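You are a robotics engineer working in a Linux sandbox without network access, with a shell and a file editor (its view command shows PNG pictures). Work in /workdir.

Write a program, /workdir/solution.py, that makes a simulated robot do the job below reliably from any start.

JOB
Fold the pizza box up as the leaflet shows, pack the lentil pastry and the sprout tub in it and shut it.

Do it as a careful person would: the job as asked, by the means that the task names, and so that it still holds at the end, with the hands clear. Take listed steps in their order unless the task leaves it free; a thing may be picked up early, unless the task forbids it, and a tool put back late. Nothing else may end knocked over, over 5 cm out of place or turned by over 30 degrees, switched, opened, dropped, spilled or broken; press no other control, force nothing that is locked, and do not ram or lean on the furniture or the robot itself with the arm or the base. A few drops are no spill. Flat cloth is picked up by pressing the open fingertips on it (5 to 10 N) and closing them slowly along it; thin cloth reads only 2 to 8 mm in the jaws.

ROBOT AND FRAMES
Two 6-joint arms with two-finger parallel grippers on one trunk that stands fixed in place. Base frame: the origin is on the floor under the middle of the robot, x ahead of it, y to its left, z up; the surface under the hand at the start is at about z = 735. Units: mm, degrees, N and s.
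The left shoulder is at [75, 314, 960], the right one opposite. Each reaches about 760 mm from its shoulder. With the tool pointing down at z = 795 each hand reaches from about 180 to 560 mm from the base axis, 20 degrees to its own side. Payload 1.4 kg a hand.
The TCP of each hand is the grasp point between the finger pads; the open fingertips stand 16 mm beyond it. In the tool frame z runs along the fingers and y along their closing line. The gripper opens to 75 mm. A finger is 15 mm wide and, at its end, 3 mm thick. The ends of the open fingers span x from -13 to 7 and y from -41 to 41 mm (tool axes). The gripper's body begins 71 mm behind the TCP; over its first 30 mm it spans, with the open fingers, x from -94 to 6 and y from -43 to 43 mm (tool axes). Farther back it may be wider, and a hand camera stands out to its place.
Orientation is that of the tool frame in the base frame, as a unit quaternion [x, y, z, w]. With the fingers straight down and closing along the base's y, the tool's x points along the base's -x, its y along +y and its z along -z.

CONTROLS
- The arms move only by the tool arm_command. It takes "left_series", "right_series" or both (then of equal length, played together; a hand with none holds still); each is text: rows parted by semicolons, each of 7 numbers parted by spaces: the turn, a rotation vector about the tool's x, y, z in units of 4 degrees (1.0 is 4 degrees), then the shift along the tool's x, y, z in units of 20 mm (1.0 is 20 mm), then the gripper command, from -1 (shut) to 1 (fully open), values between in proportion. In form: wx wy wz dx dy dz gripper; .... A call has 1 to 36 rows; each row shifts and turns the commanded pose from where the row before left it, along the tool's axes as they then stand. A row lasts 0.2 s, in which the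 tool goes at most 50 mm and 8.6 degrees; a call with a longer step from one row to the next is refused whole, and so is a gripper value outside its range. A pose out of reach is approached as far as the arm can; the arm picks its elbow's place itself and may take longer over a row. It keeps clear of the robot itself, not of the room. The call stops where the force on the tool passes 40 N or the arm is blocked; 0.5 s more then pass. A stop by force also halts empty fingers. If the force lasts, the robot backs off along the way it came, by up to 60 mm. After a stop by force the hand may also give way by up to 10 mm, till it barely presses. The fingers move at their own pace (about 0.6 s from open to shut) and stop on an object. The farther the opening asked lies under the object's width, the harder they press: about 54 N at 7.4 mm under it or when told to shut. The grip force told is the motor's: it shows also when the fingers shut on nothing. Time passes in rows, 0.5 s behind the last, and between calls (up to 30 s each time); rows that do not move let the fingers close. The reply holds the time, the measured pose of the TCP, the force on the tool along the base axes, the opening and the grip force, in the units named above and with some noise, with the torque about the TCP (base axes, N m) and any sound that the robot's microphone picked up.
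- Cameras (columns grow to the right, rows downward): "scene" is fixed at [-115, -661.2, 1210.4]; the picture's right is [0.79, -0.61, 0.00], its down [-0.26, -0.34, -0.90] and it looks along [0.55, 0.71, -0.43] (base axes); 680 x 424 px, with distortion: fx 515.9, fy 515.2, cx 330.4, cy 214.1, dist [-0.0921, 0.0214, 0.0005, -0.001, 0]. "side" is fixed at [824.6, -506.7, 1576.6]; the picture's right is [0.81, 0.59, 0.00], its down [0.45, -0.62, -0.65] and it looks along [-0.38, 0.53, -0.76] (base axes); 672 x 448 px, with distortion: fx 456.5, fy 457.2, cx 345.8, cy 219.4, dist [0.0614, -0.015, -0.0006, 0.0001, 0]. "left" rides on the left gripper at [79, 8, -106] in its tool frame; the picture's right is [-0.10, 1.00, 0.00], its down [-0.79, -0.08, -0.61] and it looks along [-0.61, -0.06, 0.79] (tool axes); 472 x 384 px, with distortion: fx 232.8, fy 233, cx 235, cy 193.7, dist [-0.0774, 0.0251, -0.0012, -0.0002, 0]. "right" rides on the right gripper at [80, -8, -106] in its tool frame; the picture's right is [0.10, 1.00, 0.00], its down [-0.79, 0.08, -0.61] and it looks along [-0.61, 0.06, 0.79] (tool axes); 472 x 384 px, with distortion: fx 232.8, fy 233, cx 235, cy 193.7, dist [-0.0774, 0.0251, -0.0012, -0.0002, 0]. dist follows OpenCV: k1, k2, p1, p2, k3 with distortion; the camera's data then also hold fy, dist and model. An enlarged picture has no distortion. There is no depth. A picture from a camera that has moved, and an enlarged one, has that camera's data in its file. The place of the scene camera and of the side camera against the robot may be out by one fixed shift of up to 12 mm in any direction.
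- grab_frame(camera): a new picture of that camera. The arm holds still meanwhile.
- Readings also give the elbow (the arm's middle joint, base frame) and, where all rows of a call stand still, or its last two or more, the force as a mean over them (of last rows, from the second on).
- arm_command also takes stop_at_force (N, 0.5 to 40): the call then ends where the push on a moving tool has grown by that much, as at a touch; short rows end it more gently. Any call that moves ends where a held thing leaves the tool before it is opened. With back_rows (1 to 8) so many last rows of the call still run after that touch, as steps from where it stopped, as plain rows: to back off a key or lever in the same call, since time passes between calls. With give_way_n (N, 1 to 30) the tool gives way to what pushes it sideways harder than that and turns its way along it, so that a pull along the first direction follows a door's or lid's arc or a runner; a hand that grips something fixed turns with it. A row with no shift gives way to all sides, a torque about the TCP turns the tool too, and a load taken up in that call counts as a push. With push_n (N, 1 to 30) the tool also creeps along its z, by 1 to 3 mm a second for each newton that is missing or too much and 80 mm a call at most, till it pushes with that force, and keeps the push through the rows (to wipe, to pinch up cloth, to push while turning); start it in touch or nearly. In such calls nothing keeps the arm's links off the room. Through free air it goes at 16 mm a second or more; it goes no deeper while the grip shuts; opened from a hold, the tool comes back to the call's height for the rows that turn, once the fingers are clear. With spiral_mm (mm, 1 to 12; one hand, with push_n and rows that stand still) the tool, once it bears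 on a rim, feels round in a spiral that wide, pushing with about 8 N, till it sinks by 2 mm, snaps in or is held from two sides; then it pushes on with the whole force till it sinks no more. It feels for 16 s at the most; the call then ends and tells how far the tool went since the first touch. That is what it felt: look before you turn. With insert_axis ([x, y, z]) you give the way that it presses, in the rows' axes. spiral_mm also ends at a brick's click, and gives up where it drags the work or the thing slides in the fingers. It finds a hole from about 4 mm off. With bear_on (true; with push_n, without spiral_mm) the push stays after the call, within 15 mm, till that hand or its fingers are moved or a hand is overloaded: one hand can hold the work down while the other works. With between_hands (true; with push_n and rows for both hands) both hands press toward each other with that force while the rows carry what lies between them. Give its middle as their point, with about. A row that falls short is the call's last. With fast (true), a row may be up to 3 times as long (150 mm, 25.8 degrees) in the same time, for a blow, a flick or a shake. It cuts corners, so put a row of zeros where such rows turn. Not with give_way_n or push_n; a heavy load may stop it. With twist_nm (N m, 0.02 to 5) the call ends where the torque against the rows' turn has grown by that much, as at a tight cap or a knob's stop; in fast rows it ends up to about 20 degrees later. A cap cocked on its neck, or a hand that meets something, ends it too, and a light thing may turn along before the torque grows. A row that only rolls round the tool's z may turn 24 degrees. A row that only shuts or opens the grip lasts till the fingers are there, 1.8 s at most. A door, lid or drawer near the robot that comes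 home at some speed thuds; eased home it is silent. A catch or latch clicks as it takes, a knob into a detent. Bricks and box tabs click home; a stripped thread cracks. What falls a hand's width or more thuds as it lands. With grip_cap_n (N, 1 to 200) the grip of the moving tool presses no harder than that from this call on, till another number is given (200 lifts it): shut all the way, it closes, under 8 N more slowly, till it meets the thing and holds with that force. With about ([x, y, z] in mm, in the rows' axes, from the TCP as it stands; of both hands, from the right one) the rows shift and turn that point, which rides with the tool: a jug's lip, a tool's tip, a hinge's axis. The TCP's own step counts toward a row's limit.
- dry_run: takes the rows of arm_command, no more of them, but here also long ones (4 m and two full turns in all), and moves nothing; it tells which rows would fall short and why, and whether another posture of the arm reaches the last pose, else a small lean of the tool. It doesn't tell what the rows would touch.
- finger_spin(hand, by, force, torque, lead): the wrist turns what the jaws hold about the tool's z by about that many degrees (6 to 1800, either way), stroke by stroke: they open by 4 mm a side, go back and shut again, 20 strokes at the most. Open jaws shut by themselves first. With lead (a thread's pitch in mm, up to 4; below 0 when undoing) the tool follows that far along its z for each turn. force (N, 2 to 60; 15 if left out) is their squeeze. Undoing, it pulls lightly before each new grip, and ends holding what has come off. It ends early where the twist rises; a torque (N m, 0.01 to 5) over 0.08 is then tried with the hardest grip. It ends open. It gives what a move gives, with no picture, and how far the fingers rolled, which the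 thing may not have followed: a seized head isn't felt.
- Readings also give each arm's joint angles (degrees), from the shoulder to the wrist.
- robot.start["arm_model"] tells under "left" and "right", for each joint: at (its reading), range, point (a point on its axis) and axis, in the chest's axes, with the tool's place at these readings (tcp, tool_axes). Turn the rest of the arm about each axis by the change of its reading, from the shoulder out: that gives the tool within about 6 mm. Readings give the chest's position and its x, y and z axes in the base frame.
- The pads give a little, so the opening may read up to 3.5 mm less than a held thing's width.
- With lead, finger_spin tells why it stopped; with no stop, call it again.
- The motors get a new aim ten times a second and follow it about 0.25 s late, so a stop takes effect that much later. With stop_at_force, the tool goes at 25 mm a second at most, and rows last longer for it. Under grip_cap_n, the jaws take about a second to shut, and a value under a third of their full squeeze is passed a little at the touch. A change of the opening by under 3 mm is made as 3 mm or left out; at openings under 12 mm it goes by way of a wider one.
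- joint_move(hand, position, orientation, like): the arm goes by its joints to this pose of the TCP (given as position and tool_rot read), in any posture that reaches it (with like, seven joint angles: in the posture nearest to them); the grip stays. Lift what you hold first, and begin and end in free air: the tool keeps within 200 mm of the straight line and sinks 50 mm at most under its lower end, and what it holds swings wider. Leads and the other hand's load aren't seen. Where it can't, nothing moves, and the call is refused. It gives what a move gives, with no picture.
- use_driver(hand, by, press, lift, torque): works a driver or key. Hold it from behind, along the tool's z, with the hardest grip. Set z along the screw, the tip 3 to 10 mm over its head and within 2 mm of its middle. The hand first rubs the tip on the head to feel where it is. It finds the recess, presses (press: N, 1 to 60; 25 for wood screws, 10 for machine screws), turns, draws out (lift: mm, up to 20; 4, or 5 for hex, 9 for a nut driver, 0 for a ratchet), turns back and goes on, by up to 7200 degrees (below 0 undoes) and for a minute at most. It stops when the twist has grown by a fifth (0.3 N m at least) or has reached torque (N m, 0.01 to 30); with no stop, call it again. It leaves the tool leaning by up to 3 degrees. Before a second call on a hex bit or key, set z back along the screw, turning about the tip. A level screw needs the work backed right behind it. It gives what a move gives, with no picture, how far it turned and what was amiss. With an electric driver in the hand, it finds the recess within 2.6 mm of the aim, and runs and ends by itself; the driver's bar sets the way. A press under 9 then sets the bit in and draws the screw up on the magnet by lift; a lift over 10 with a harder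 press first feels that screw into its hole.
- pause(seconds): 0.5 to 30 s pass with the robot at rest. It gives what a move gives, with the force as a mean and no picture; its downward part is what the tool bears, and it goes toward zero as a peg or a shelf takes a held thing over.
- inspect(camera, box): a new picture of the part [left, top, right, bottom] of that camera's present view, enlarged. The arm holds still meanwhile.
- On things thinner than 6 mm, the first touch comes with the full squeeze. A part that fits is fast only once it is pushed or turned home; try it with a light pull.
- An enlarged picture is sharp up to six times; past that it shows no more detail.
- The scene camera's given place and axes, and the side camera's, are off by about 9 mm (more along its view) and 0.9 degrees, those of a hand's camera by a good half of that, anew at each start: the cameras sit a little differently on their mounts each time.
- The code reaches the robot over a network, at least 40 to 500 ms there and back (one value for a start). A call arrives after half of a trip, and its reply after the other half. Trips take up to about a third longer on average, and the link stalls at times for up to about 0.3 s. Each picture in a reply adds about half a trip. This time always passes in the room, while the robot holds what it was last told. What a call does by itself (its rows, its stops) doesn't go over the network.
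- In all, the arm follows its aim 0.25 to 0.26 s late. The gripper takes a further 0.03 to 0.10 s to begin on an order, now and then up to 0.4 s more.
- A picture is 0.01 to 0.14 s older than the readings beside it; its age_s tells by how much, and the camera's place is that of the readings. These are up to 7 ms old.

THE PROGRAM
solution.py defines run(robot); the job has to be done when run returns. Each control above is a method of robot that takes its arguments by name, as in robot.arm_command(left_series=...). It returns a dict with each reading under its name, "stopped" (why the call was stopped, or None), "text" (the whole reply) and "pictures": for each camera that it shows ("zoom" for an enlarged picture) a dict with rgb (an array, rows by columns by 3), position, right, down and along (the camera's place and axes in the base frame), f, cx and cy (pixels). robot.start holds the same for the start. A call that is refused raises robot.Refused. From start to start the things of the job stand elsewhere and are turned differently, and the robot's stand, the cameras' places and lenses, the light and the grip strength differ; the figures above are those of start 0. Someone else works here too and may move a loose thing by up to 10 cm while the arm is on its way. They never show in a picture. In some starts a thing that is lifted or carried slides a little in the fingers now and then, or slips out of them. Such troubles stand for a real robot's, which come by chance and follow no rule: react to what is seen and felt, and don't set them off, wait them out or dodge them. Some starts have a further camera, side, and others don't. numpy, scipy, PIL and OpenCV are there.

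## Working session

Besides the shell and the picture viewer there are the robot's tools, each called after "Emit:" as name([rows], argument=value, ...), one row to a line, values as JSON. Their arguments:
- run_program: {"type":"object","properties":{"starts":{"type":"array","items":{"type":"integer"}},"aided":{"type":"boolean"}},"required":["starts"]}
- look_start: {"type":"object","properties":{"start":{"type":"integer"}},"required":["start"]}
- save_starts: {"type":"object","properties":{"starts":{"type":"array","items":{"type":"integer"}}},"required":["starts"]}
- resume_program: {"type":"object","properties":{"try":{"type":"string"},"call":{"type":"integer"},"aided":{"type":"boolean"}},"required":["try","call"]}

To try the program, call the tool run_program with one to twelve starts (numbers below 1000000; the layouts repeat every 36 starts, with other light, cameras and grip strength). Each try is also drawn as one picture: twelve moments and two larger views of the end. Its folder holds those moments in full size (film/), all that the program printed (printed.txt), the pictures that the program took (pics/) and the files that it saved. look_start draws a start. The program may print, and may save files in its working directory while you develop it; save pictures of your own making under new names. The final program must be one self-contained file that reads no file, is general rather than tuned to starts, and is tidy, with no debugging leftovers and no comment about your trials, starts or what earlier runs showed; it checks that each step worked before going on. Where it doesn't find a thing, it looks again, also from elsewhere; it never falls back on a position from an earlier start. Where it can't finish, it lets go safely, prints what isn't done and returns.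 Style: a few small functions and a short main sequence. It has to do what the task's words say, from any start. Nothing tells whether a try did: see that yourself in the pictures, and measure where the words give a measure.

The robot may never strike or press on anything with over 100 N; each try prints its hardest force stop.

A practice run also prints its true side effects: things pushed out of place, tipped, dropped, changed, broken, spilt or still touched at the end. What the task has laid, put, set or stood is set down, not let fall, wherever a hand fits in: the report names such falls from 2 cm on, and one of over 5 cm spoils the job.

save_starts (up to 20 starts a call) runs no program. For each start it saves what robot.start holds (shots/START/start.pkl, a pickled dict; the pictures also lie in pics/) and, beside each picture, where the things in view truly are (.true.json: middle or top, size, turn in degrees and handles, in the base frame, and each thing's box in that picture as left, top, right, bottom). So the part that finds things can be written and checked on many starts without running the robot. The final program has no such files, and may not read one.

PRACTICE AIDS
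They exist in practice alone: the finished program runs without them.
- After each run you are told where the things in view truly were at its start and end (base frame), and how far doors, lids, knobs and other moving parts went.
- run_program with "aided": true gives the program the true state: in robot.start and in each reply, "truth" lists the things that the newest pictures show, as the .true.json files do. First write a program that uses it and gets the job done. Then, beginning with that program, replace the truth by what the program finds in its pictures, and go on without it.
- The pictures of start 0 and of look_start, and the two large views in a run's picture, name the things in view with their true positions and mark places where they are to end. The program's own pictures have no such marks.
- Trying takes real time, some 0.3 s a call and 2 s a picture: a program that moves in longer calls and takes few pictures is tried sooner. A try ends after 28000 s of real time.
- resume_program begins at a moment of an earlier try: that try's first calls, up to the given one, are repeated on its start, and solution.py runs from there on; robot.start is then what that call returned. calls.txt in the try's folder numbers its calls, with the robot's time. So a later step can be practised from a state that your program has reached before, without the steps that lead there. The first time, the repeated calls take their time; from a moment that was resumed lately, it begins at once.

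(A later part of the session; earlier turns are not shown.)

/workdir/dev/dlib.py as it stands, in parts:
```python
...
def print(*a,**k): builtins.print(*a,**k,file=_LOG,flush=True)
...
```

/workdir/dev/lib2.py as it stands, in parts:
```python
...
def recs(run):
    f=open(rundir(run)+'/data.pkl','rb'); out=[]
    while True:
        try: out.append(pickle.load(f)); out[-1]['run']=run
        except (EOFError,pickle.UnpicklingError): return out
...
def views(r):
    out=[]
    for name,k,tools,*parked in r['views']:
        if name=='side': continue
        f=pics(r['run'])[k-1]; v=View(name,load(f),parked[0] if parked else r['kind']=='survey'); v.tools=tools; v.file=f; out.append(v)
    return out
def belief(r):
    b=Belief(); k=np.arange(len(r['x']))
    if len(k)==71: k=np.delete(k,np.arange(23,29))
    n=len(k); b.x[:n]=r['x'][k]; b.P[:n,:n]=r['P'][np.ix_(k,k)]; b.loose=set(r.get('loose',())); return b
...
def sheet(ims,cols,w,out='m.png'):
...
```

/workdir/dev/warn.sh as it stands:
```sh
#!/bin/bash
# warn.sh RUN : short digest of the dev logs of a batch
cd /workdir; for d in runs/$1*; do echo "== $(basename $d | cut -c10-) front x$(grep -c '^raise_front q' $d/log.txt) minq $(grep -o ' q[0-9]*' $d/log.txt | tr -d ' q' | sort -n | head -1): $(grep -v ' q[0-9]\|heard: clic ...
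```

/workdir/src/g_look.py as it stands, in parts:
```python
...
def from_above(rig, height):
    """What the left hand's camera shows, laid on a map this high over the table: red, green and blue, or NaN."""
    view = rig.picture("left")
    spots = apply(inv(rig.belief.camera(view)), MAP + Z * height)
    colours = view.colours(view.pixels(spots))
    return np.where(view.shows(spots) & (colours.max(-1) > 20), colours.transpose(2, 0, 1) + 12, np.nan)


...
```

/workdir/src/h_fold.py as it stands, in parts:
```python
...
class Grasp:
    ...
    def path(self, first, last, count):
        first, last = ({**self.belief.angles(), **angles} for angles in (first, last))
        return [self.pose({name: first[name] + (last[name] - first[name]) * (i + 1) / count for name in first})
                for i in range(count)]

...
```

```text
truly, at the start (base frame, mm): pizza box middle [508.0, -192.0, 736.0], turned 177.0 degrees; lentil pastry middle [459.0, 140.0, 749.0], turned -78.0 degrees; pizza box inside top [508.0, -194.0, 738.0], turned 177.0 degrees; sprout tub middle [558.0, 76.0, 752.0], turned -91.0 degrees; pizza box right side middle [397.0, -187.0, 736.0], turned to 0.0 degrees (shut 90.0, open 0.0); pizza box right back ear middle [391.0, -302.0, 736.0], turned to 0.0 degrees (shut 90.0, open 0.0); pizza box right front ear middle [403.0, -69.0, 736.0], turned to -0.0 degrees (shut 90.0, open 0.0); pizza box inner wall middle [517.0, -23.0, 736.0], turned to 0.0 degrees (shut 90.0, open 0.0); pizza box wall top middle [515.0, -49.0, 736.0], turned to -0.0 degrees (shut 90.0, open 0.0); pizza box back wall middle [501.0, -308.0, 736.0], turned to -0.0 degrees (shut 90.0, open 0.0); pizza box front wall middle [514.0, -77.0, 736.0], turned to -0.0 degrees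 (shut 90.0, open 0.0); pizza box right lid wing middle [395.0, -416.0, 736.0], turned to 0.0 degrees (shut 90.0, open 0.0); pizza box lid middle [496.0, -418.0, 736.0], turned to 0.0 degrees (shut 90.0, open 0.0); pizza box left side middle [618.0, -198.0, 736.0], turned to 0.0 degrees (shut 90.0, open 0.0); pizza box left front ear middle [624.0, -81.0, 736.0], turned to -0.0 degrees (shut 90.0, open 0.0)
truly, at the end (base frame, mm): pizza box middle [391.0, -53.0, 736.0], turned -180.0 degrees; lentil pastry middle [354.0, -61.0, 752.0], turned -90.0 degrees; pizza box inside top [391.0, -55.0, 738.0], turned -180.0 degrees; sprout tub middle [425.0, -37.0, 755.0], turned -114.0 degrees; pizza box wall top middle [390.0, 36.0, 785.0], turned to 86.8 degrees (shut 90.0, open 0.0); pizza box front wall middle [390.0, 39.0, 761.0], turned to 89.4 degrees (shut 90.0, open 0.0); pizza box right front ear middle [333.0, 35.0, 761.0], turned to 89.6 degrees (shut 90.0, open 0.0); pizza box inner wall middle [390.0, 32.0, 761.0], turned to 92.3 degrees (shut 90.0, open 0.0); pizza box lid flap middle [390.0, 27.0, 762.0], turned to 86.1 degrees (shut 90.0, open 0.0); pizza box back wall middle [391.0, -146.0, 761.0], turned to 87.4 degrees (shut 90.0, open 0.0); pizza box right back ear middle [331.0, -141.0, 761.0], turned to 89.5 degrees (shut 90.0, open 0.0); pizza box left front ear middle [448.0, 36.0, 761.0], turned to 89.6 degrees (shut 90.0, open 0.0); pizza box left back ear middle [450.0, -141.0, 761.0], turned to 89.4 degrees (shut 90.0, open 0.0); pizza box lid middle [391.0, -60.0, 783.0], turned to 93.6 degrees (shut 90.0, open 0.0); pizza box right lid wing middle [309.0, -57.0, 764.0], turned to 90.7 degrees (shut 90.0, open 0.0); pizza box right side middle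 [304.0, -53.0, 761.0], turned to 89.4 degrees (shut 90.0, open 0.0)
truly, parts that move: pizza box right side turns from 90 (shut) to 0 (open) degrees: 0 at the start, 0 to 142.4 on the way, 89.4 at the end; pizza box right back ear turns from 90 (shut) to 0 (open) degrees: 0 at the start, -17.5 to 160.8 on the way, 89.5 at the end; pizza box right front ear turns from 90 (shut) to 0 (open) degrees: -0 at the start, -17.6 to 137.4 on the way, 89.6 at the end; pizza box inner wall turns from 90 (shut) to 0 (open) degrees: 0 at the start, 0 to 110.5 on the way, 92.3 at the end; pizza box wall top turns from 90 (shut) to 0 (open) degrees: -0 at the start, -0.3 to 98.5 on the way, 86.8 at the end; pizza box back wall turns from 90 (shut) to 0 (open) degrees: -0 at the start, -1.1 to 90.5 on the way, 87.4 at the end; pizza box front wall turns from 90 (shut) to 0 (open) degrees: -0 at the start, -2.8 to 90.8 on the way, 89.4 at the end; pizza box right lid wing turns from 90 (shut) to 0 (open) degrees: 0 at the start, 0 to 159.1 on the way, 90.7 at the end

start 2378: the program ran to its end; ended at 1302 s after 811 calls; force stops 0; side effects: none; picture: runs/091_start2378/film.png
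truly, at the start (base frame, mm): pizza box middle [405.0, -171.0, 736.0], turned 173.0 degrees; lentil pastry middle [358.0, 93.0, 749.0], turned -82.0 degrees; pizza box inside top [405.0, -172.0, 738.0], turned 173.0 degrees; sprout tub middle [460.0, 123.0, 752.0], turned -111.0 degrees; pizza box right side middle [295.0, -157.0, 736.0], turned to 0.0 degrees (shut 90.0, open 0.0); pizza box right front ear middle [310.0, -41.0, 736.0], turned to -0.0 degrees (shut 90.0, open 0.0); pizza box inner wall middle [426.0, -2.0, 736.0], turned to 0.0 degrees (shut 90.0, open 0.0); pizza box right back ear middle [281.0, -271.0, 736.0], turned to 0.0 degrees (shut 90.0, open 0.0); pizza box wall top middle [423.0, -29.0, 736.0], turned to -0.0 degrees (shut 90.0, open 0.0); pizza box front wall middle [420.0, -56.0, 736.0], turned to -0.0 degrees (shut 90.0, open 0.0); pizza box back wall middle [391.0, -286.0, 736.0], turned to -0.0 degrees (shut 90.0, open 0.0); pizza box left side middle [515.0, -185.0, 736.0], turned to 0.0 degrees (shut 90.0, open 0.0); pizza box right lid wing middle [277.0, -386.0, 736.0], turned to 0.0 degrees (shut 90.0, open 0.0); pizza box left front ear middle [530.0, -68.0, 736.0], turned to -0.0 degrees (shut 90.0, open 0.0); pizza box left back ear middle [501.0, -299.0, 736.0], turned to 0.0 degrees (shut 90.0, open 0.0); pizza box lid middle [377.0, -395.0, 736.0], turned to 0.0 degrees (shut 90.0, open 0.0)
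truly, at the end (base frame, mm): pizza box middle [381.0, -46.0, 736.0], turned 179.0 degrees; lentil pastry middle [345.0, -54.0, 752.0], turned -90.0 degrees; pizza box inside top [381.0, -48.0, 738.0], turned 179.0 degrees; sprout tub middle [418.0, -30.0, 755.0], turned -133.0 degrees; pizza box wall top middle [382.0, 43.0, 785.0], turned to 87.0 degrees (shut 90.0, open 0.0); pizza box front wall middle [382.0, 46.0, 761.0], turned to 89.4 degrees (shut 90.0, open 0.0); pizza box inner wall middle [382.0, 39.0, 761.0], turned to 92.1 degrees (shut 90.0, open 0.0); pizza box right front ear middle [325.0, 43.0, 761.0], turned to 89.6 degrees (shut 90.0, open 0.0); pizza box lid flap middle [382.0, 34.0, 763.0], turned to 86.4 degrees (shut 90.0, open 0.0); pizza box back wall middle [380.0, -138.0, 761.0], turned to 87.4 degrees (shut 90.0, open 0.0); pizza box left front ear middle [440.0, 42.0, 761.0], turned to 89.6 degrees (shut 90.0, open 0.0); pizza box right back ear middle [321.0, -134.0, 761.0], turned to 89.5 degrees (shut 90.0, open 0.0); pizza box left back ear middle [440.0, -135.0, 761.0], turned to 89.4 degrees (shut 90.0, open 0.0); pizza box lid middle [381.0, -53.0, 783.0], turned to 93.3 degrees (shut 90.0, open 0.0); pizza box right lid wing middle [300.0, -49.0, 765.0], turned to 90.8 degrees (shut 90.0, open 0.0); pizza box right side middle [295.0, -45.0, 761.0], turned to 89.3 degrees (shut 90.0, open 0.0)
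truly, parts that move: pizza box right side turns from 90 (shut) to 0 (open) degrees: 0 at the start, 0 to 142.5 on the way, 89.3 at the end; pizza box right front ear turns from 90 (shut) to 0 (open) degrees: -0 at the start, -20.8 to 136.9 on the way, 89.6 at the end; pizza box inner wall turns from 90 (shut) to 0 (open) degrees: 0 at the start, 0 to 109.7 on the way, 92.1 at the end; pizza box right back ear turns from 90 (shut) to 0 (open) degrees: 0 at the start, -20.8 to 159.8 on the way, 89.5 at the end; pizza box wall top turns from 90 (shut) to 0 (open) degrees: -0 at the start, -0 to 97.9 on the way, 87 at the end; pizza box front wall turns from 90 (shut) to 0 (open) degrees: -0 at the start, -4.4 to 90.8 on the way, 89.4 at the end; pizza box back wall turns from 90 (shut) to 0 (open) degrees: -0 at the start, -2.2 to 90.5 on the way, 87.4 at the end; pizza box left side turns from 90 (shut) to 0 (open) degrees: 0 at the start, 0 to 150.3 on the way, 89.5 at the end

start 2415: the program ran to its end; ended at 1381 s after 729 calls; force stops 0; side effects: none; picture: runs/091_start2415/film.png
truly, at the start (base frame, mm): pizza box middle [443.0, -20.0, 736.0], turned -177.0 degrees; lentil pastry middle [319.0, 246.0, 749.0], turned -119.0 degrees; pizza box inside top [443.0, -22.0, 738.0], turned -177.0 degrees; sprout tub middle [475.0, 250.0, 752.0], turned -68.0 degrees; pizza box right side middle [333.0, -25.0, 736.0], turned to 0.0 degrees (shut 90.0, open 0.0); pizza box right back ear middle [338.0, -140.0, 736.0], turned to 0.0 degrees (shut 90.0, open 0.0); pizza box inner wall middle [436.0, 150.0, 736.0], turned to 0.0 degrees (shut 90.0, open 0.0); pizza box back wall middle [448.0, -136.0, 736.0], turned to -0.0 degrees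 (shut 90.0, open 0.0); pizza box wall top middle [437.0, 123.0, 736.0], turned to -0.0 degrees (shut 90.0, open 0.0); pizza box right front ear middle [328.0, 92.0, 736.0], turned to -0.0 degrees (shut 90.0, open 0.0); pizza box front wall middle [438.0, 96.0, 736.0], turned to -0.0 degrees (shut 90.0, open 0.0); pizza box right lid wing middle [353.0, -254.0, 736.0], turned to 0.0 degrees (shut 90.0, open 0.0); pizza box lid middle [453.0, -246.0, 736.0], turned to 0.0 degrees (shut 90.0, open 0.0); pizza box left side middle [554.0, -15.0, 736.0], turned to 0.0 degrees (shut 90.0, open 0.0); pizza box left front ear middle [549.0, 102.0, 736.0], turned to -0.0 degrees (shut 90.0, open 0.0); pizza box left back ear middle [559.0, -130.0, 736.0], turned to 0.0 degrees (shut 90.0, open 0.0)
truly, at the end (base frame, mm): pizza box middle [395.0, -50.0, 736.0], turned 180.0 degrees; lentil pastry middle [357.0, -51.0, 752.0], turned -92.0 degrees; pizza box inside top [395.0, -52.0, 738.0], turned 180.0 degrees; sprout tub middle [430.0, -36.0, 755.0], turned -105.0 degrees; pizza box wall top middle [395.0, 38.0, 785.0], turned to 89.4 degrees (shut 90.0, open 0.0); pizza box front wall middle [395.0, 42.0, 761.0], turned to 89.4 degrees (shut 90.0, open 0.0); pizza box right front ear middle [337.0, 38.0, 761.0], turned to 89.6 degrees (shut 90.0, open 0.0); pizza box inner wall middle [395.0, 34.0, 761.0], turned to 89.7 degrees (shut 90.0, open 0.0); pizza box back wall middle [395.0, -143.0, 761.0], turned to 87.4 degrees (shut 90.0, open 0.0); pizza box lid flap middle [395.0, 30.0, 762.0], turned to 86.3 degrees (shut 90.0, open 0.0); pizza box right back ear middle [335.0, -139.0, 761.0], turned to 89.5 degrees (shut 90.0, open 0.0); pizza box left front ear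 middle [452.0, 38.0, 761.0], turned to 89.6 degrees (shut 90.0, open 0.0); pizza box left back ear middle [455.0, -139.0, 761.0], turned to 89.5 degrees (shut 90.0, open 0.0); pizza box lid middle [395.0, -57.0, 783.0], turned to 93.4 degrees (shut 90.0, open 0.0); pizza box right lid wing middle [313.0, -54.0, 764.0], turned to 90.1 degrees (shut 90.0, open 0.0); pizza box right side middle [308.0, -50.0, 761.0], turned to 89.4 degrees (shut 90.0, open 0.0)
truly, parts that move: pizza box right side turns from 90 (shut) to 0 (open) degrees: 0 at the start, 0 to 147.5 on the way, 89.4 at the end; pizza box right back ear turns from 90 (shut) to 0 (open) degrees: 0 at the start, -30.8 to 160.7 on the way, 89.5 at the end; pizza box inner wall turns from 90 (shut) to 0 (open) degrees: 0 at the start, -0.1 to 109.8 on the way, 89.7 at the end; pizza box back wall turns from 90 (shut) to 0 (open) degrees: -0 at the start, -2.6 to 90.5 on the way, 87.4 at the end; pizza box wall top turns from 90 (shut) to 0 (open) degrees: -0 at the start, -0.2 to 106.7 on the way, 89.4 at the end; pizza box right front ear turns from 90 (shut) to 0 (open) degrees: -0 at the start, -30.9 to 137.8 on the way, 89.6 at the end; pizza box front wall turns from 90 (shut) to 0 (open) degrees: -0 at the start, -3.6 to 90.4 on the way, 89.4 at the end; pizza box right lid wing turns from 90 (shut) to 0 (open) degrees: 0 at the start, 0 to 158.3 on the way, 90.1 at the end

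start 2452: the program ran to its end; ended at 1283 s after 788 calls; force stops 3, the hardest at 50 N; side effects: none; picture: runs/091_start2452/film.png
truly, at the start (base frame, mm): pizza box middle [452.0, -78.0, 736.0], turned 179.0 degrees; lentil pastry middle [352.0, 186.0, 749.0], turned -69.0 degrees; pizza box inside top [452.0, -80.0, 738.0], turned 179.0 degrees; sprout tub middle [504.0, 222.0, 752.0], turned -95.0 degrees; pizza box right front ear middle [344.0, 42.0, 736.0], turned to -0.0 degrees (shut 90.0, open 0.0); pizza box right side middle [341.0, -76.0, 736.0], turned to 0.0 degrees (shut 90.0, open 0.0); pizza box inner wall middle [456.0, 92.0, 736.0], turned to 0.0 degrees (shut 90.0, open 0.0); pizza box wall top middle [455.0, 65.0, 736.0], turned to -0.0 degrees (shut 90.0, open 0.0); pizza box right back ear middle [339.0, -191.0, 736.0], turned to 0.0 degrees (shut 90.0, open 0.0); pizza box front wall middle [454.0, 38.0, 736.0], turned to -0.0 degrees (shut 90.0, open 0.0); pizza box back wall middle [449.0, -194.0, 736.0], turned to -0.0 degrees (shut 90.0, open 0.0); pizza box right lid wing middle [346.0, -305.0, 736.0], turned to 0.0 degrees (shut 90.0, open 0.0); pizza box left front ear middle [565.0, 37.0, 736.0], turned to -0.0 degrees (shut 90.0, open 0.0); pizza box lid middle [446.0, -304.0, 736.0], turned to 0.0 degrees (shut 90.0, open 0.0); pizza box left side middle [562.0, -81.0, 736.0], turned to 0.0 degrees (shut 90.0, open 0.0); pizza box left back ear middle [559.0, -196.0, 736.0], turned to 0.0 degrees (shut 90.0, open 0.0)
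truly, at the end (base frame, mm): pizza box middle [382.0, -53.0, 736.0], turned -179.0 degrees; lentil pastry middle [346.0, -61.0, 752.0], turned -90.0 degrees; pizza box inside top [382.0, -54.0, 738.0], turned -179.0 degrees; sprout tub middle [418.0, -39.0, 755.0], turned -129.0 degrees; pizza box wall top middle [381.0, 36.0, 785.0], turned to 87.1 degrees (shut 90.0, open 0.0); pizza box front wall middle [381.0, 39.0, 761.0], turned to 89.4 degrees (shut 90.0, open 0.0); pizza box back wall middle [383.0, -145.0, 761.0], turned to 87.4 degrees (shut 90.0, open 0.0); pizza box inner wall middle [381.0, 32.0, 761.0], turned to 92.1 degrees (shut 90.0, open 0.0); pizza box right front ear middle [324.0, 35.0, 761.0], turned to 89.6 degrees (shut 90.0, open 0.0); pizza box right back ear middle [324.0, -142.0, 761.0], turned to 89.4 degrees (shut 90.0, open 0.0); pizza box lid flap middle [381.0, 28.0, 761.0], turned to 86.0 degrees (shut 90.0, open 0.0); pizza box left front ear middle [439.0, 36.0, 761.0], turned to 89.6 degrees (shut 90.0, open 0.0); pizza box left back ear middle [443.0, -140.0, 761.0], turned to 89.4 degrees (shut 90.0, open 0.0); pizza box lid middle [382.0, -60.0, 783.0], turned to 93.7 degrees (shut 90.0, open 0.0); pizza box right lid wing middle [301.0, -58.0, 764.0], turned to 90.9 degrees (shut 90.0, open 0.0); pizza box right side middle [296.0, -54.0, 761.0], turned to 89.4 degrees (shut 90.0, open 0.0)
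truly, parts that move: pizza box right front ear turns from 90 (shut) to 0 (open) degrees: -0 at the start, -38.3 to 137.6 on the way, 89.6 at the end; pizza box right side turns from 90 (shut) to 0 (open) degrees: 0 at the start, 0 to 149.3 on the way, 89.4 at the end; pizza box inner wall turns from 90 (shut) to 0 (open) degrees: 0 at the start, 0 to 110.4 on the way, 92.1 at the end; pizza box wall top turns from 90 (shut) to 0 (open) degrees: -0 at the start, -0.1 to 98.3 on the way, 87.1 at the end; pizza box right back ear turns from 90 (shut) to 0 (open) degrees: 0 at the start, -38.3 to 160.3 on the way, 89.4 at the end; pizza box front wall turns from 90 (shut) to 0 (open) degrees: -0 at the start, -2 to 90.8 on the way, 89.4 at the end; pizza box back wall turns from 90 (shut) to 0 (open) degrees: -0 at the start, -2.8 to 90.5 on the way, 87.4 at the end; pizza box right lid wing turns from 90 (shut) to 0 (open) degrees: 0 at the start, 0 to 157.9 on the way, 90.9 at the end

start 2489: the program ran to its end; ended at 1207 s after 762 calls; force stops 0; side effects: none; picture: runs/091_start2489/film.png
truly, at the start (base frame, mm): pizza box middle [515.0, -180.0, 736.0], turned 178.0 degrees; lentil pastry middle [402.0, 122.0, 749.0], turned -94.0 degrees; pizza box inside top [515.0, -181.0, 738.0], turned 178.0 degrees; sprout tub middle [571.0, 140.0, 752.0], turned -123.0 degrees; pizza box right lid wing middle [408.0, -406.0, 736.0], turned to 0.0 degrees (shut 90.0, open 0.0); pizza box right front ear middle [408.0, -59.0, 736.0], turned to -0.0 degrees (shut 90.0, open 0.0); pizza box inner wall middle [520.0, -10.0, 736.0], turned to 0.0 degrees (shut 90.0, open 0.0); pizza box right back ear middle [401.0, -292.0, 736.0], turned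 to 0.0 degrees (shut 90.0, open 0.0); pizza box wall top middle [519.0, -37.0, 736.0], turned to -0.0 degrees (shut 90.0, open 0.0); pizza box lid flap middle [505.0, -512.0, 736.0], turned to 0.0 degrees (shut 90.0, open 0.0); pizza box front wall middle [519.0, -64.0, 736.0], turned to -0.0 degrees (shut 90.0, open 0.0); pizza box lid middle [508.0, -406.0, 736.0], turned to 0.0 degrees (shut 90.0, open 0.0); pizza box back wall middle [512.0, -295.0, 736.0], turned to -0.0 degrees (shut 90.0, open 0.0); pizza box right side middle [405.0, -176.0, 736.0], turned to 0.0 degrees (shut 90.0, open 0.0); pizza box left front ear middle [629.0, -66.0, 736.0], turned to -0.0 degrees (shut 90.0, open 0.0); pizza box left lid wing middle [609.0, -412.0, 736.0], turned to 0.0 degrees (shut 90.0, open 0.0)
truly, at the end (base frame, mm): pizza box middle [386.0, -55.0, 736.0], turned 180.0 degrees; lentil pastry middle [351.0, -65.0, 752.0], turned -90.0 degrees; pizza box inside top [386.0, -57.0, 738.0], turned 180.0 degrees; sprout tub middle [423.0, -41.0, 755.0], turned -149.0 degrees; pizza box wall top middle [387.0, 33.0, 785.0], turned to 87.0 degrees (shut 90.0, open 0.0); pizza box front wall middle [387.0, 36.0, 761.0], turned to 89.4 degrees (shut 90.0, open 0.0); pizza box inner wall middle [387.0, 29.0, 761.0], turned to 92.2 degrees (shut 90.0, open 0.0); pizza box right front ear middle [329.0, 33.0, 761.0], turned to 89.6 degrees (shut 90.0, open 0.0); pizza box back wall middle [386.0, -148.0, 761.0], turned to 87.4 degrees (shut 90.0, open 0.0); pizza box lid flap middle [387.0, 25.0, 762.0], turned to 86.3 degrees (shut 90.0, open 0.0); pizza box right back ear middle [326.0, -143.0, 761.0], turned to 89.5 degrees (shut 90.0, open 0.0); pizza box left front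 ear middle [444.0, 33.0, 761.0], turned to 89.6 degrees (shut 90.0, open 0.0); pizza box left back ear middle [445.0, -144.0, 761.0], turned to 89.4 degrees (shut 90.0, open 0.0); pizza box lid middle [386.0, -62.0, 783.0], turned to 93.4 degrees (shut 90.0, open 0.0); pizza box right lid wing middle [304.0, -59.0, 765.0], turned to 91.0 degrees (shut 90.0, open 0.0); pizza box right side middle [299.0, -55.0, 761.0], turned to 89.4 degrees (shut 90.0, open 0.0)
truly, parts that move: pizza box right lid wing turns from 90 (shut) to 0 (open) degrees: 0 at the start, 0 to 159.3 on the way, 91 at the end; pizza box right front ear turns from 90 (shut) to 0 (open) degrees: -0 at the start, -23.9 to 137.5 on the way, 89.6 at the end; pizza box inner wall turns from 90 (shut) to 0 (open) degrees: 0 at the start, 0 to 110.1 on the way, 92.2 at the end; pizza box right back ear turns from 90 (shut) to 0 (open) degrees: 0 at the start, -23.8 to 160.5 on the way, 89.5 at the end; pizza box wall top turns from 90 (shut) to 0 (open) degrees: -0 at the start, -0 to 98.2 on the way, 87 at the end; pizza box lid flap turns from 90 (shut) to 0 (open) degrees: 0 at the start, -17.5 to 114.3 on the way, 86.3 at the end; pizza box front wall turns from 90 (shut) to 0 (open) degrees: -0 at the start, -4.2 to 90.6 on the way, 89.4 at the end; pizza box lid turns from 90 (shut) to 0 (open) degrees: 0 at the start, -1.2 to 93.4 on the way, 93.4 at the end

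start 2526: the program ran to its end; ended at 1345 s after 787 calls; force stops 1, the hardest at 40 N; side effects: none; picture: runs/091_start2526/film.png
truly, at the start (base frame, mm): pizza box middle [447.0, -69.0, 736.0], turned 169.0 degrees; lentil pastry middle [358.0, 202.0, 749.0], turned -108.0 degrees; pizza box inside top [447.0, -71.0, 738.0], turned 169.0 degrees; sprout tub middle [471.0, 216.0, 752.0], turned -102.0 degrees; pizza box lid flap middle [381.0, -395.0, 736.0], turned to 0.0 degrees (shut 90.0, open 0.0); pizza box lid middle [402.0, -291.0, 736.0], turned to 0.0 degrees (shut 90.0, open 0.0); pizza box right lid wing middle [303.0, -274.0, 736.0], turned to 0.0 degrees (shut 90.0, open 0.0); pizza box right front ear middle [362.0, 68.0, 736.0], turned to -0.0 degrees (shut 90.0, open 0.0); pizza box left lid wing middle [500.0, -314.0, 736.0], turned to 0.0 degrees (shut 90.0, open 0.0); pizza box inner wall middle [481.0, 97.0, 736.0], turned to 0.0 degrees (shut 90.0, open 0.0); pizza box wall top middle [476.0, 71.0, 736.0], turned to -0.0 degrees (shut 90.0, open 0.0); pizza box right side middle [339.0, -47.0, 736.0], turned to 0.0 degrees (shut 90.0, open 0.0); pizza box front wall middle [470.0, 44.0, 736.0], turned to -0.0 degrees (shut 90.0, open 0.0); pizza box back wall middle [424.0, -183.0, 736.0], turned to -0.0 degrees (shut 90.0, open 0.0); pizza box right back ear middle [316.0, -160.0, 736.0], turned to 0.0 degrees (shut 90.0, open 0.0); pizza box left back ear middle [532.0, -204.0, 736.0], turned to 0.0 degrees (shut 90.0, open 0.0)
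truly, at the end (base frame, mm): pizza box middle [381.0, -46.0, 736.0], turned -180.0 degrees; lentil pastry middle [343.0, -54.0, 752.0], turned -90.0 degrees; pizza box inside top [381.0, -48.0, 738.0], turned -180.0 degrees; sprout tub middle [415.0, -33.0, 755.0], turned -134.0 degrees; pizza box wall top middle [380.0, 42.0, 785.0], turned to 87.6 degrees (shut 90.0, open 0.0); pizza box front wall middle [380.0, 46.0, 761.0], turned to 89.4 degrees (shut 90.0, open 0.0); pizza box inner wall middle [380.0, 39.0, 761.0], turned to 91.6 degrees (shut 90.0, open 0.0); pizza box right front ear middle [323.0, 42.0, 761.0], turned to 89.6 degrees (shut 90.0, open 0.0); pizza box back wall middle [381.0, -139.0, 761.0], turned to 87.4 degrees (shut 90.0, open 0.0); pizza box lid flap middle [380.0, 34.0, 762.0], turned to 86.0 degrees (shut 90.0, open 0.0); pizza box right back ear middle [322.0, -135.0, 761.0], turned to 89.4 degrees (shut 90.0, open 0.0); pizza box left front ear middle [438.0, 43.0, 761.0], turned to 89.6 degrees (shut 90.0, open 0.0); pizza box left back ear middle [441.0, -134.0, 761.0], turned to 89.4 degrees (shut 90.0, open 0.0); pizza box lid middle [381.0, -53.0, 783.0], turned to 93.7 degrees (shut 90.0, open 0.0); pizza box right lid wing middle [299.0, -51.0, 764.0], turned to 90.6 degrees (shut 90.0, open 0.0); pizza box right side middle [294.0, -47.0, 761.0], turned to 89.4 degrees (shut 90.0, open 0.0)
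truly, parts that move: pizza box lid flap turns from 90 (shut) to 0 (open) degrees: 0 at the start, -17.6 to 116.2 on the way, 86 at the end; pizza box lid turns from 90 (shut) to 0 (open) degrees: 0 at the start, -1.8 to 93.7 on the way, 93.7 at the end; pizza box right lid wing turns from 90 (shut) to 0 (open) degrees: 0 at the start, 0 to 159.4 on the way, 90.6 at the end; pizza box right front ear turns from 90 (shut) to 0 (open) degrees: -0 at the start, -33.5 to 138.3 on the way, 89.6 at the end; pizza box left lid wing turns from 90 (shut) to 0 (open) degrees: 0 at the start, 0 to 158.1 on the way, 90.2 at the end; pizza box inner wall turns from 90 (shut) to 0 (open) degrees: 0 at the start, 0 to 111.1 on the way, 91.6 at the end; pizza box wall top turns from 90 (shut) to 0 (open) degrees: -0 at the start, -0.1 to 98.4 on the way, 87.6 at the end; pizza box right side turns from 90 (shut) to 0 (open) degrees: 0 at the start, 0 to 148.1 on the way, 89.4 at the end

start 2563: the program ran to its end; ended at 1226 s after 715 calls; force stops 0; side effects: none; picture: runs/091_start2563/film.png
truly, at the start (base frame, mm): pizza box middle [469.0, -141.0, 736.0], turned 161.0 degrees; lentil pastry middle [380.0, 144.0, 749.0], turned -90.0 degrees; pizza box inside top [468.0, -143.0, 738.0], turned 161.0 degrees; sprout tub middle [513.0, 114.0, 752.0], turned -117.0 degrees; pizza box right back ear middle [326.0, -213.0, 736.0], turned to 0.0 degrees (shut 90.0, open 0.0); pizza box back wall middle [430.0, -250.0, 736.0], turned to -0.0 degrees (shut 90.0, open 0.0); pizza box right side middle [364.0, -104.0, 736.0], turned to 0.0 degrees (shut 90.0, open 0.0); pizza box right lid wing middle [297.0, -324.0, 736.0], turned to 0.0 degrees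 (shut 90.0, open 0.0); pizza box lid middle [393.0, -355.0, 736.0], turned to 0.0 degrees (shut 90.0, open 0.0); pizza box left back ear middle [534.0, -287.0, 736.0], turned to 0.0 degrees (shut 90.0, open 0.0); pizza box right front ear middle [404.0, 6.0, 736.0], turned to -0.0 degrees (shut 90.0, open 0.0); pizza box left lid wing middle [487.0, -391.0, 736.0], turned to 0.0 degrees (shut 90.0, open 0.0); pizza box left side middle [573.0, -178.0, 736.0], turned to 0.0 degrees (shut 90.0, open 0.0); pizza box front wall middle [507.0, -32.0, 736.0], turned to -0.0 degrees (shut 90.0, open 0.0); pizza box lid flap middle [358.0, -454.0, 736.0], turned to 0.0 degrees (shut 90.0, open 0.0); pizza box wall top middle [516.0, -6.0, 736.0], turned to -0.0 degrees (shut 90.0, open 0.0)
truly, at the end (base frame, mm): pizza box middle [375.0, -45.0, 736.0], turned -180.0 degrees; lentil pastry middle [338.0, -53.0, 752.0], turned -90.0 degrees; pizza box inside top [375.0, -46.0, 738.0], turned -180.0 degrees; sprout tub middle [408.0, -32.0, 755.0], turned -140.0 degrees; pizza box wall top middle [374.0, 44.0, 785.0], turned to 84.9 degrees (shut 90.0, open 0.0); pizza box front wall middle [374.0, 47.0, 761.0], turned to 89.4 degrees (shut 90.0, open 0.0); pizza box inner wall middle [374.0, 40.0, 761.0], turned to 94.3 degrees (shut 90.0, open 0.0); pizza box right front ear middle [317.0, 43.0, 761.0], turned to 89.6 degrees (shut 90.0, open 0.0); pizza box lid flap middle [374.0, 35.0, 763.0], turned to 86.4 degrees (shut 90.0, open 0.0); pizza box back wall middle [375.0, -137.0, 761.0], turned to 87.4 degrees (shut 90.0, open 0.0); pizza box left front ear middle [432.0, 44.0, 761.0], turned to 89.6 degrees (shut 90.0, open 0.0); pizza box right back ear middle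 [315.0, -133.0, 761.0], turned to 89.5 degrees (shut 90.0, open 0.0); pizza box left back ear middle [435.0, -133.0, 761.0], turned to 89.6 degrees (shut 90.0, open 0.0); pizza box lid middle [375.0, -52.0, 783.0], turned to 93.3 degrees (shut 90.0, open 0.0); pizza box right lid wing middle [293.0, -49.0, 765.0], turned to 90.6 degrees (shut 90.0, open 0.0); pizza box right side middle [288.0, -45.0, 761.0], turned to 89.3 degrees (shut 90.0, open 0.0)
truly, parts that move: pizza box right back ear turns from 90 (shut) to 0 (open) degrees: 0 at the start, -27.4 to 160.2 on the way, 89.5 at the end; pizza box back wall turns from 90 (shut) to 0 (open) degrees: -0 at the start, -1 to 90.5 on the way, 87.4 at the end; pizza box right side turns from 90 (shut) to 0 (open) degrees: 0 at the start, 0 to 146 on the way, 89.3 at the end; pizza box right lid wing turns from 90 (shut) to 0 (open) degrees: 0 at the start, 0 to 158.9 on the way, 90.6 at the end; pizza box lid turns from 90 (shut) to 0 (open) degrees: 0 at the start, -1.2 to 93.3 on the way, 93.3 at the end; pizza box left back ear turns from 90 (shut) to 0 (open) degrees: 0 at the start, -45.3 to 159 on the way, 89.6 at the end; pizza box right front ear turns from 90 (shut) to 0 (open) degrees: -0 at the start, -27.4 to 137.9 on the way, 89.6 at the end; pizza box left lid wing turns from 90 (shut) to 0 (open) degrees: 0 at the start, 0 to 158.2 on the way, 90.4 at the end
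```

```bash
cd /workdir; cat src/[a-y]_*.py > dev/old/final_c13a.py; dev/warn.sh 091; grep -n "passed its limit" runs/091*/spy.txt | grep -v stop_at_force | cut -c1-260
```

```text
== 2006 front x2 minq 70: cal 90|edge 252.0|  # 48 stopped in row 3 (left hand): the force on the tool changed by as mu|cal 69|  # 683 stopped in row 5 (left hand): the force on the tool changed by as m|
== 2117 front x1 minq 69: cal 93|edge 140.0|  # 64 stopped in row 12 (left hand): the force on the tool changed by as m|cal 92|
== 2304 front x2 minq 48: cal 83|edge 256.0|cal 82|  # 701 stopped in row 2 (left hand): the force on the tool changed by as m|
== 2341 front x1 minq 68: cal 90|edge 298.0|  # 51 stopped in row 6 (left hand): the force on the tool changed by as mu|  # 85 stopped in row 5 (left hand): the force on the tool changed by as mu|cal 68|  # 747 stopped in row 2 (left hand): the force on the tool changed by as m|
== 2378 front x1 minq 68: cal 92|edge 242.0|  # 47 stopped in row 5 (left hand): the force on the tool changed by as mu|cal 91|move_food: the lentil pastry is not where it was|
== 2415 front x1 minq 69: cal 95|edge 238.0|cal 95|
== 2452 front x1 minq 69: cal 89|edge 252.0|cal 76|  # 181 stopped in row 4 (right hand): F 40 N|raise_wall: the right hand met too much resistance|  # 230 stopped in row 20 (right hand): F 50 N|raise_wall: the right hand met too much resistance|  # 231 right hand OOR|  # 256 stopped in row 2 (right hand): F 40 N|drag: the left or the right hand met too much resistance|
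== 2489 front x1 minq 65: cal 83|edge 298.0|  # 50 stopped in row 2 (left hand): the force on the tool changed by as mu|cal 58|  # 693 stopped in row 10 (left hand): the force on the tool changed by as |
== 2526 front x1 minq 71: cal 96|edge 140.0|cal 95|  # 192 stopped in row 5 (right hand): F 40 N|raise_wall: the right hand met too much resistance|  # 268 stopped in row 19 (right hand): the held thing left the tool|raise_wall: the near wall slipped off the finger|  # 269 stopped in row 1 (right hand): the held thing left the tool|  # 715 stopped in row 8 (left hand): the force on the tool changed by as m|
== 2563 front x1 minq 72: cal 93|edge 260.0|  # 65 stopped in row 12 (left hand): the force on the tool changed by as m|cal 82|  # 650 stopped in row 7 (left hand): the force on the tool changed by as m|
runs/091_start2452/spy.txt:181:181 raise_wall -1 arm_command {'right_series': 4, 'grip_cap_n': 10.5} 258.6 [('r', [281.8, -62.8, 755.7], [0.2, 1.3, 4.0], 62.1)] ['stopped in row 4 (right hand): the force on the tool passed its limit at 40 N (the readings are f
runs/091_start2452/spy.txt:230:230 raise_wall -1 arm_command {'right_series': 20, 'grip_cap_n': 12} 347.8 [('r', [342.0, -90.7, 754.9], [-1.0, 0.6, 7.7], 26.5)] ['stopped in row 20 (right hand): the force on the tool passed its limit at 50 N (the readings are 
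runs/091_start2452/spy.txt:256:256 drag arm_command {'left_series': 2, 'right_series': 2} 383.8 [('l', [386.9, 54.5, 754.8], [-2.6, 2.4, 6.0], 0.0), ('r', [391.0, -218.8, 757.8], [0.7, -0.9, 8.9], 0.5)] ['stopped in row 2 (right hand): the force on the tool pa
runs/091_start2526/spy.txt:192:192 raise_wall -1 arm_command {'right_series': 5} 290.1 [('r', [292.3, -69.0, 766.7], [-0.6, 0.3, 1.3], 55.0)] ['stopped in row 5 (right hand): the force on the tool passed its limit at 40 N (the readings are from after the stop)
```

```bash
cd /workdir && cat src/j_tray.py
```

```text
# ---------------------------------------------------------------- folding the tray
# Each action returns the angles at which it should have left the creases that it worked.

WORK = 372, -55, 0  # where both arms reach all of the box
EAR_REST = {BACK: 90, FRONT: 76}  # the front ears have to spring against their wall, to be caught under its top


def near_work(rig, inset=20):
    """Where the blank has to lie for a fingertip, this far in from its near crease, to have the table under it."""
    return max(WORK[0], rig.edge + SIDE_X + 32 - inset), *WORK[1:]


def drag(rig, place, give):
    """Slide the blank under a fingertip of each hand. The arms give by some millimetres before it follows."""
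    start, goal, force = rig.belief.box(), on_table(*place), 14
    way = np.linalg.norm(apply(goal - start, [(0, 115, 0), (0, -170, 0)]), axis=1).max()
    end = 1 + give / way
    press(rig, "left", [(0, 115), (-50, 115), (-50, 170)], force, 0, between(start, goal, end))
    press(rig, "right", [(0, -170), (-50, -170)], force, 0, between(start, goal, end))
    told = {hand: inv(start) @ rig.told(hand) for hand in HANDS}
    tips = {hand: apply(inv(start) @ rig.tool(hand), TIP) for hand in HANDS}
    past = {hand: np.zeros(3) for hand in HANDS}
    for share in [*np.linspace(0, end, int(way / 35) + 2)[1:], end, end]:
        box = between(start, goal, share)
        rig.play({hand: [(shifted(box @ told[hand], past[hand]), 0)] for hand in HANDS}, step=8)
        for hand in HANDS:
            short = apply(box, tips[hand]) - apply(rig.tool(hand), TIP)
            past[hand] += *(0.6 * short[:2]), (rig.force(hand)[2] - force) / 4
    rig.belief.shift("box", place, [4, 4, 2])


def bring_blank(rig, place):
    for give in (12, 14, 18, 22, 22):
        if not is_at(rig, place, (14, 18, 4)):
            attempt(rig, drag, (max(place[0], rig.belief["box"][0] - 110), *place[1:]), give)
            survey(rig)
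    if not is_at(rig, place, (22, 26, 7)):
        raise Trouble("the blank would not slide within reach")


class Foot:
    """The right hand astride a side wall: its inner fingertip pins the base down, the outer one works the wall."""

    def __init__(self, rig, name, inset):
        self.inset, self.force = inset, 25
        self.gain = 0.5 if name == "near" else 0.25  # the arm gives way as the hand tilts, most where it is stretched

        def poses(stance):
            self.stance = stance
            return [self.pose(88, OPEN, 0, 60), self.pose(88, 68), self.squeezing(95 if inset < 28 else 120)[0]]

        self.stance = best_stance(rig, name, "right", poses, alongs=(0, -20, -40), leans=(0, 8, 15, 22), enough=18)
        rig.travel("right", [self.pose(88, OPEN, 0, up) for up in (60, 5)], OPEN)
        rig.busy.add("right")
        self.force = bear_down(rig, "right", lambda asked: self.pose(88, OPEN, asked), self.force)

    def pose(self, angle, opening, force=None, up=0):
        force = self.force if force is None else force
        T = self.stance.pose(angle, (-self.inset, CARD / 2 + up + FINGER * max(0, way_of(angle - 90)[1])), -opening / 2)
        push = force * np.array([-0.11, 0, -1 - self.gain * way_of(angle - 90)[1]])
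        return bearing("right", T, self.stance.tip(-opening / 2), self.stance.frame()[:3, :3] @ push)

    def squeezing(self, wall):
        """The pose and the opening that have the outer fingertip on the face of the wall at this angle."""
        tilt = np.interp(wall, (80, 120), (25, 38))
        opening = (self.inset * way_of(wall)[1] + CARD / 2) / way_of(wall - tilt)[1]
        return self.pose(90 + tilt, opening), opening

    def leaving(self, opening):
        return [(self.pose(90, opening, self.force * share), opening) for share in (1, 0.5, 0)]


def raise_wall(rig, side):
    """Squeeze a side wall toward a fingertip on the base: first its edge, tilting the hand, then its face."""
    name = SIDE[side]
    angle = rig.belief.angle(name)
    reach = outer_face(angle, WALL)[0]
    inset = min(68 - reach, 57)
    bring_blank(rig, near_work(rig, inset) if side == NEAR else WORK)
    foot = Foot(rig, name, inset)
    span = inset + reach
    if angle < 55:
        rig.move("right", [foot.pose(88, span + 3)] + [foot.pose(88, span)] * 3, span - 10, grip_cap_n=10.5)
        while inset + 12 < rig.width("right") < span - 5.5:
            span = rig.width("right")
            rig.move("right", [foot.pose(90, span - 12)] * 3, span - 15)
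        span = rig.width("right")
    if angle < 55 and span > inset + 12:
        tilts = [(85, 0), (85, 0)] * int(angle < 8) + [(92, 0), (99, 1), (106, 2.5), (112, 4.5), (117, 6)]
        rig.move("right", [foot.pose(tilt, span - less) for tilt, less in tilts], span - 20)
        width = rig.width("right")
        if width > span - 17 or inset < 28:
            rig.play({"right": [(foot.pose(110, width + 6), width + 6)] + foot.leaving(min(OPEN, span + 6))})
            return {name: angle + max(4, 13 - angle / 5)}
    top = np.interp(inset, (28, 57), (135, 160))
    track = [foot.squeezing(a) for a in np.linspace(max(angle, 80), top, 9)]
    rig.play({"right": track}, step=8, grip_cap_n=12)
    if rig.now["stopped"]:
        raise Trouble(f"the {name} wall slipped off the finger")
    rig.robot.pause(seconds=4)
    rig.play({"right": track[-2::-2] + foot.leaving(max(65, inset + 15))})
    return {name: sprung_back(top), **{f"{name} {end} ear": -8 for end in END.values()}}


def roll_ear(rig, hand, side, end):
    """Take an ear from above, by its faces, and turn it well past square."""
    name, top, radius = f"{SIDE[side]} {END[end]} ear", 16 + EAR_REST[end] / 0.62, 42
    angle = rig.belief.angle(name)

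    def merit(choice):
        stance, first = choice
        room = rig.room(hand, [stance.holding(a, radius) for a in (first, 60, 105, top)])
        return min(8, room) - abs(abs(stance.lean) - 90) / 20 - (first - angle) / 10

    stances = [Stance(rig.belief, name, hand, facing, side * 115.7, -side * end * lean)
               for facing in (1, -1) for lean in (60, 75, 90, 105)]
    stance, first = max(product(stances, angle + np.arange(0, 31, 10)), key=merit)
    astride, held = stance.pose(first, radius * way_of(angle)), stance.holding(first, radius)
    rig.travel(hand, [shifted(astride, Z * 40), astride], 36)
    rig.play({hand: [(astride, 20), (between(astride, held, 0.5), 8)]})
    pinch(rig, hand, held)
    rig.move(hand, [stance.holding(a, radius) for a in np.linspace(first, top, 16)])
    rig.robot.pause(seconds=5)
    rig.move(hand, [stance.holding(a, radius) for a in np.linspace(top, sprung_back(top), 8)])
    rig.let_go(hand)
    return {name: EAR_REST[end]}


def fold_ears(rig, end):
    bring_blank(rig, WORK)
    hand, spot = ("left", (0, -220)) if end == FRONT else ("right", (0, 165))
    press(rig, OTHER[hand], [spot], 18)
    expected = {}
    for side in SIDE:
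        if rig.belief.angle(f"{SIDE[side]} {END[end]} ear") < EAR_REST[end] - 10:
            expected.update(roll_ear(rig, hand, side, end))
    return expected


def raise_front(rig):
    """Push a fingertip against the front panel's free edge and swing it up."""
    bring_blank(rig, WORK)
    press(rig, "right", [(0, -30)], 27, lean=20)
    stance = best_stance(rig, "front", "left", lambda s: [s.pose(90, (100, 0))])

    def edge(angle, bite):
        bend = 0.6 * min(angle, 12)
        return WALL * way_of(angle) + 6.7 * way_of(angle + bend) + (45.3 - bite) * way_of(angle + 2 * bend)

    def at(place):
        return stance.pose(np.interp(place[1], (30, 70), (99, 90)), place, -FINGER)

    rig.travel("left", [at((104, 30)), at((104, 6))], 0)
    rig.busy.add("left")
    rig.move("left", [at((104, -5))], step=4)
    rig.move("left", [at((90, -6))] + [at((74, up)) for up in (-6, -4, -2, -1, 0, 1, 2, 3, 4, 6, 8)])
    swing = [edge(a, max(27 - a / 3.3, 11 + a / 12)) + (0, 1) for a in [*np.linspace(6, 86, 17), 86]]
    rig.lead("left", [(at(place), 0) for place in swing], 6)
    rig.move("left", [at(edge(a, bite)) for a, bite in ((70, 14), (55, 10), (45, 0), (40, -15))], step=12)
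    return {"front": 36, "top": 18, "inner": 3}


def crease_top(rig):
    """Take the inner wall by its faces and bend it over the front wall's top."""
    front, top, inner = (rig.belief.angle(name) for name in ("front", "top", "inner"))
    stance = Stance(rig.belief, "front", "left", lean=25)

    def at(front, top, radius=5):
        return stance.pose(front + top, WALL * way_of(front) + radius * way_of(front + top))

    first, bent, last = (front, top + inner), (20, 104), (45, sprung_back(104))
    rig.travel("left", [at(*first, radius) for radius in (75, 40, 5)], 30)
    pinch(rig, "left", at(*first))
    rig.lead("left", [(at(*key), 0) for key in [*np.linspace(first, bent, 15), bent]], 4)
    rig.robot.pause(seconds=4)
    rig.move("left", [at(*key) for key in np.linspace(bent, last, 8)])
    rig.play({"left": [(at(*last), 20), (at(*last), 34), (at(*last, 75), 34)]})
    rig.busy.remove("left")
    return {"front": front, "top": 53, "inner": inner}


def astride(stance, opening, up):
    """The fingers pointing down on both sides of the front wall, the outer one on its face."""
    return stance.pose(91, (CARD / 2, up), max(opening, 10) / 2), opening


def rolling(stance):
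    """The way of a hand that pushes the front wall up with one finger and draws the inner wall down with the other."""
    front0, top0, inner0 = (stance.belief.angle(name) for name in ("front", "top", "inner"))

    def pushing(front, off=0):
        return stance.pose(np.interp(front, (30, 88), (32, 24)), outer_face(front, 29, off), OPEN / 2), OPEN

    def bending(total, off):
        top = min(88, max(top0, total - 8 - inner0))
        ridge = WALL * way_of(89) + 6.7 * way_of(89 + top)
        return stance.spanning(outer_face(89, 29), ridge + outer_face(89 + max(total, top0 + inner0), 33, off))

    down = [astride(stance, *key) for key in ((36, 26), (33, 19), (30, 13), (28, 10))]
    if front0 > 75 and top0 + inner0 > 160:
        return [astride(stance, 36, up) for up in (110, 60)] + down
    under = pushing(front0, 6)[0]
    return ([(shifted(under @ pose(p=-Z * 60), Z * 5), OPEN), (under, OPEN)]
            + [pushing(a) for a in (*np.linspace(front0, 88, 4), 88)]
            + [bending(*key) for key in ((0, 8), (70, 0), (86, 0), (102, 0), (118, 0))] + down)


def roll_front(rig):
    """Roll the inner wall over the ears, squeeze it home and stroke it down till its tabs click."""
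    press(rig, "right", [(0, -30)], 27, lean=20)
    stance = best_stance(rig, "front", "left", lambda s: [T for T, _ in rolling(s)], leans=range(-30, 31, 10))
    track, clicks = rolling(stance), rig.clicks
    rig.travel("left", [track[0][0], track[1][0]], track[0][1])
    rig.busy.add("left")
    rig.lead("left", track[2:], 1)
    for _ in range(4):
        closing = (22, 10), (16, 11), (0, 13), (0, 14), (0, 14), (0, 14)
        rig.play({"left": [astride(stance, *key) for key in closing]}, grip_cap_n=200)
        rig.play({"left": [astride(stance, 0, up) for up in (13, 13, 13, 11, 9, 7, 5, 3, 1, 0, 0)]}, grip_cap_n=4)
        if rig.clicks > clicks:
            for name in rig.belief.loose - {"front"}:
                rig.belief.expect(name, 90, 2)
            return {"front": 90}
    raise Trouble("the tabs did not click")


def seat_tabs(rig):
    """Press the top of the front wall flat, so that the tabs stand deep in their slots."""
    T = rig.belief.box() @ tip_at(leaning("left", -90, 0), (0, END_Y - 4.5, WALL + CARD))
    rig.travel("left", [shifted(T, Z * 30), shifted(T, Z * 6)], 0)
    rig.busy.add("left")
    bear_down(rig, "left", lambda asked: bearing("left", T, TIP, -Z * asked), 25)
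    rig.robot.pause(seconds=2)
    return {"front": 90}
```

```bash
cd /workdir && grep -h "^edge" runs/0{77,81,82,85,91}*/log.txt | sort | uniq -c | awk '{printf "%s:%s ",$3,$1}'; echo; cat > dev/y11.py <<'EOF'
import sys; sys.path.insert(0,'/workdir/dev')
from lib2 import *
class Fake:
    def __init__(s,b,v): s.belief=b; s.v=v
    def picture(s,c): return s.v
ims=[]
for d in sorted(sum((glob.glob('/workdir/runs/%s*'%k) for k in ('077','081','082','085','091')),[])):
    run=os.path.basename(d); e=[l for l in open(d+'/log.txt') if l.startswith('edge')]
    if e and float(e[0].split()[1])<200:
        r=[r for r in recs(run) if r['kind']=='edge'][0]; v=views(r)[0]; print(run,e[0].strip(),belief(r)['box'])
        m=np.nan_to_num(from_above(Fake(belief(r),v),0)).transpose(1,2,0)[::-1,::-1]
        ims+=[v.rgb,m]
sheet(ims,4,330)
EOF
python3 dev/y11.py
```

```text
140.0:10 230.0:1 238.0:2 240.0:3 242.0:4 244.0:2 246.0:2 248.0:4 250.0:2 252.0:4 254.0:6 256.0:2 258.0:1 260.0:2 292.0:1 298.0:3 300.0:2 
081_start1194 edge 140.0 [443.5 -69.4 -11.2]
082_start1529 edge 140.0 [440.  -91.6  11.8]
082_start1678 edge 140.0 [ 408.7 -188.7   -2.9]
085_start2117 edge 140.0 [ 426.3 -190.8    2.2]
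085_start2193 edge 140.0 [ 428.7 -131.5   -2.8]
085_start2267 edge 140.0 [ 425.1 -179.7    6.9]
091_start2117 edge 140.0 [ 426.5 -189.7    2.3]
091_start2526 edge 140.0 [444.3 -72.1 -11.6]
```

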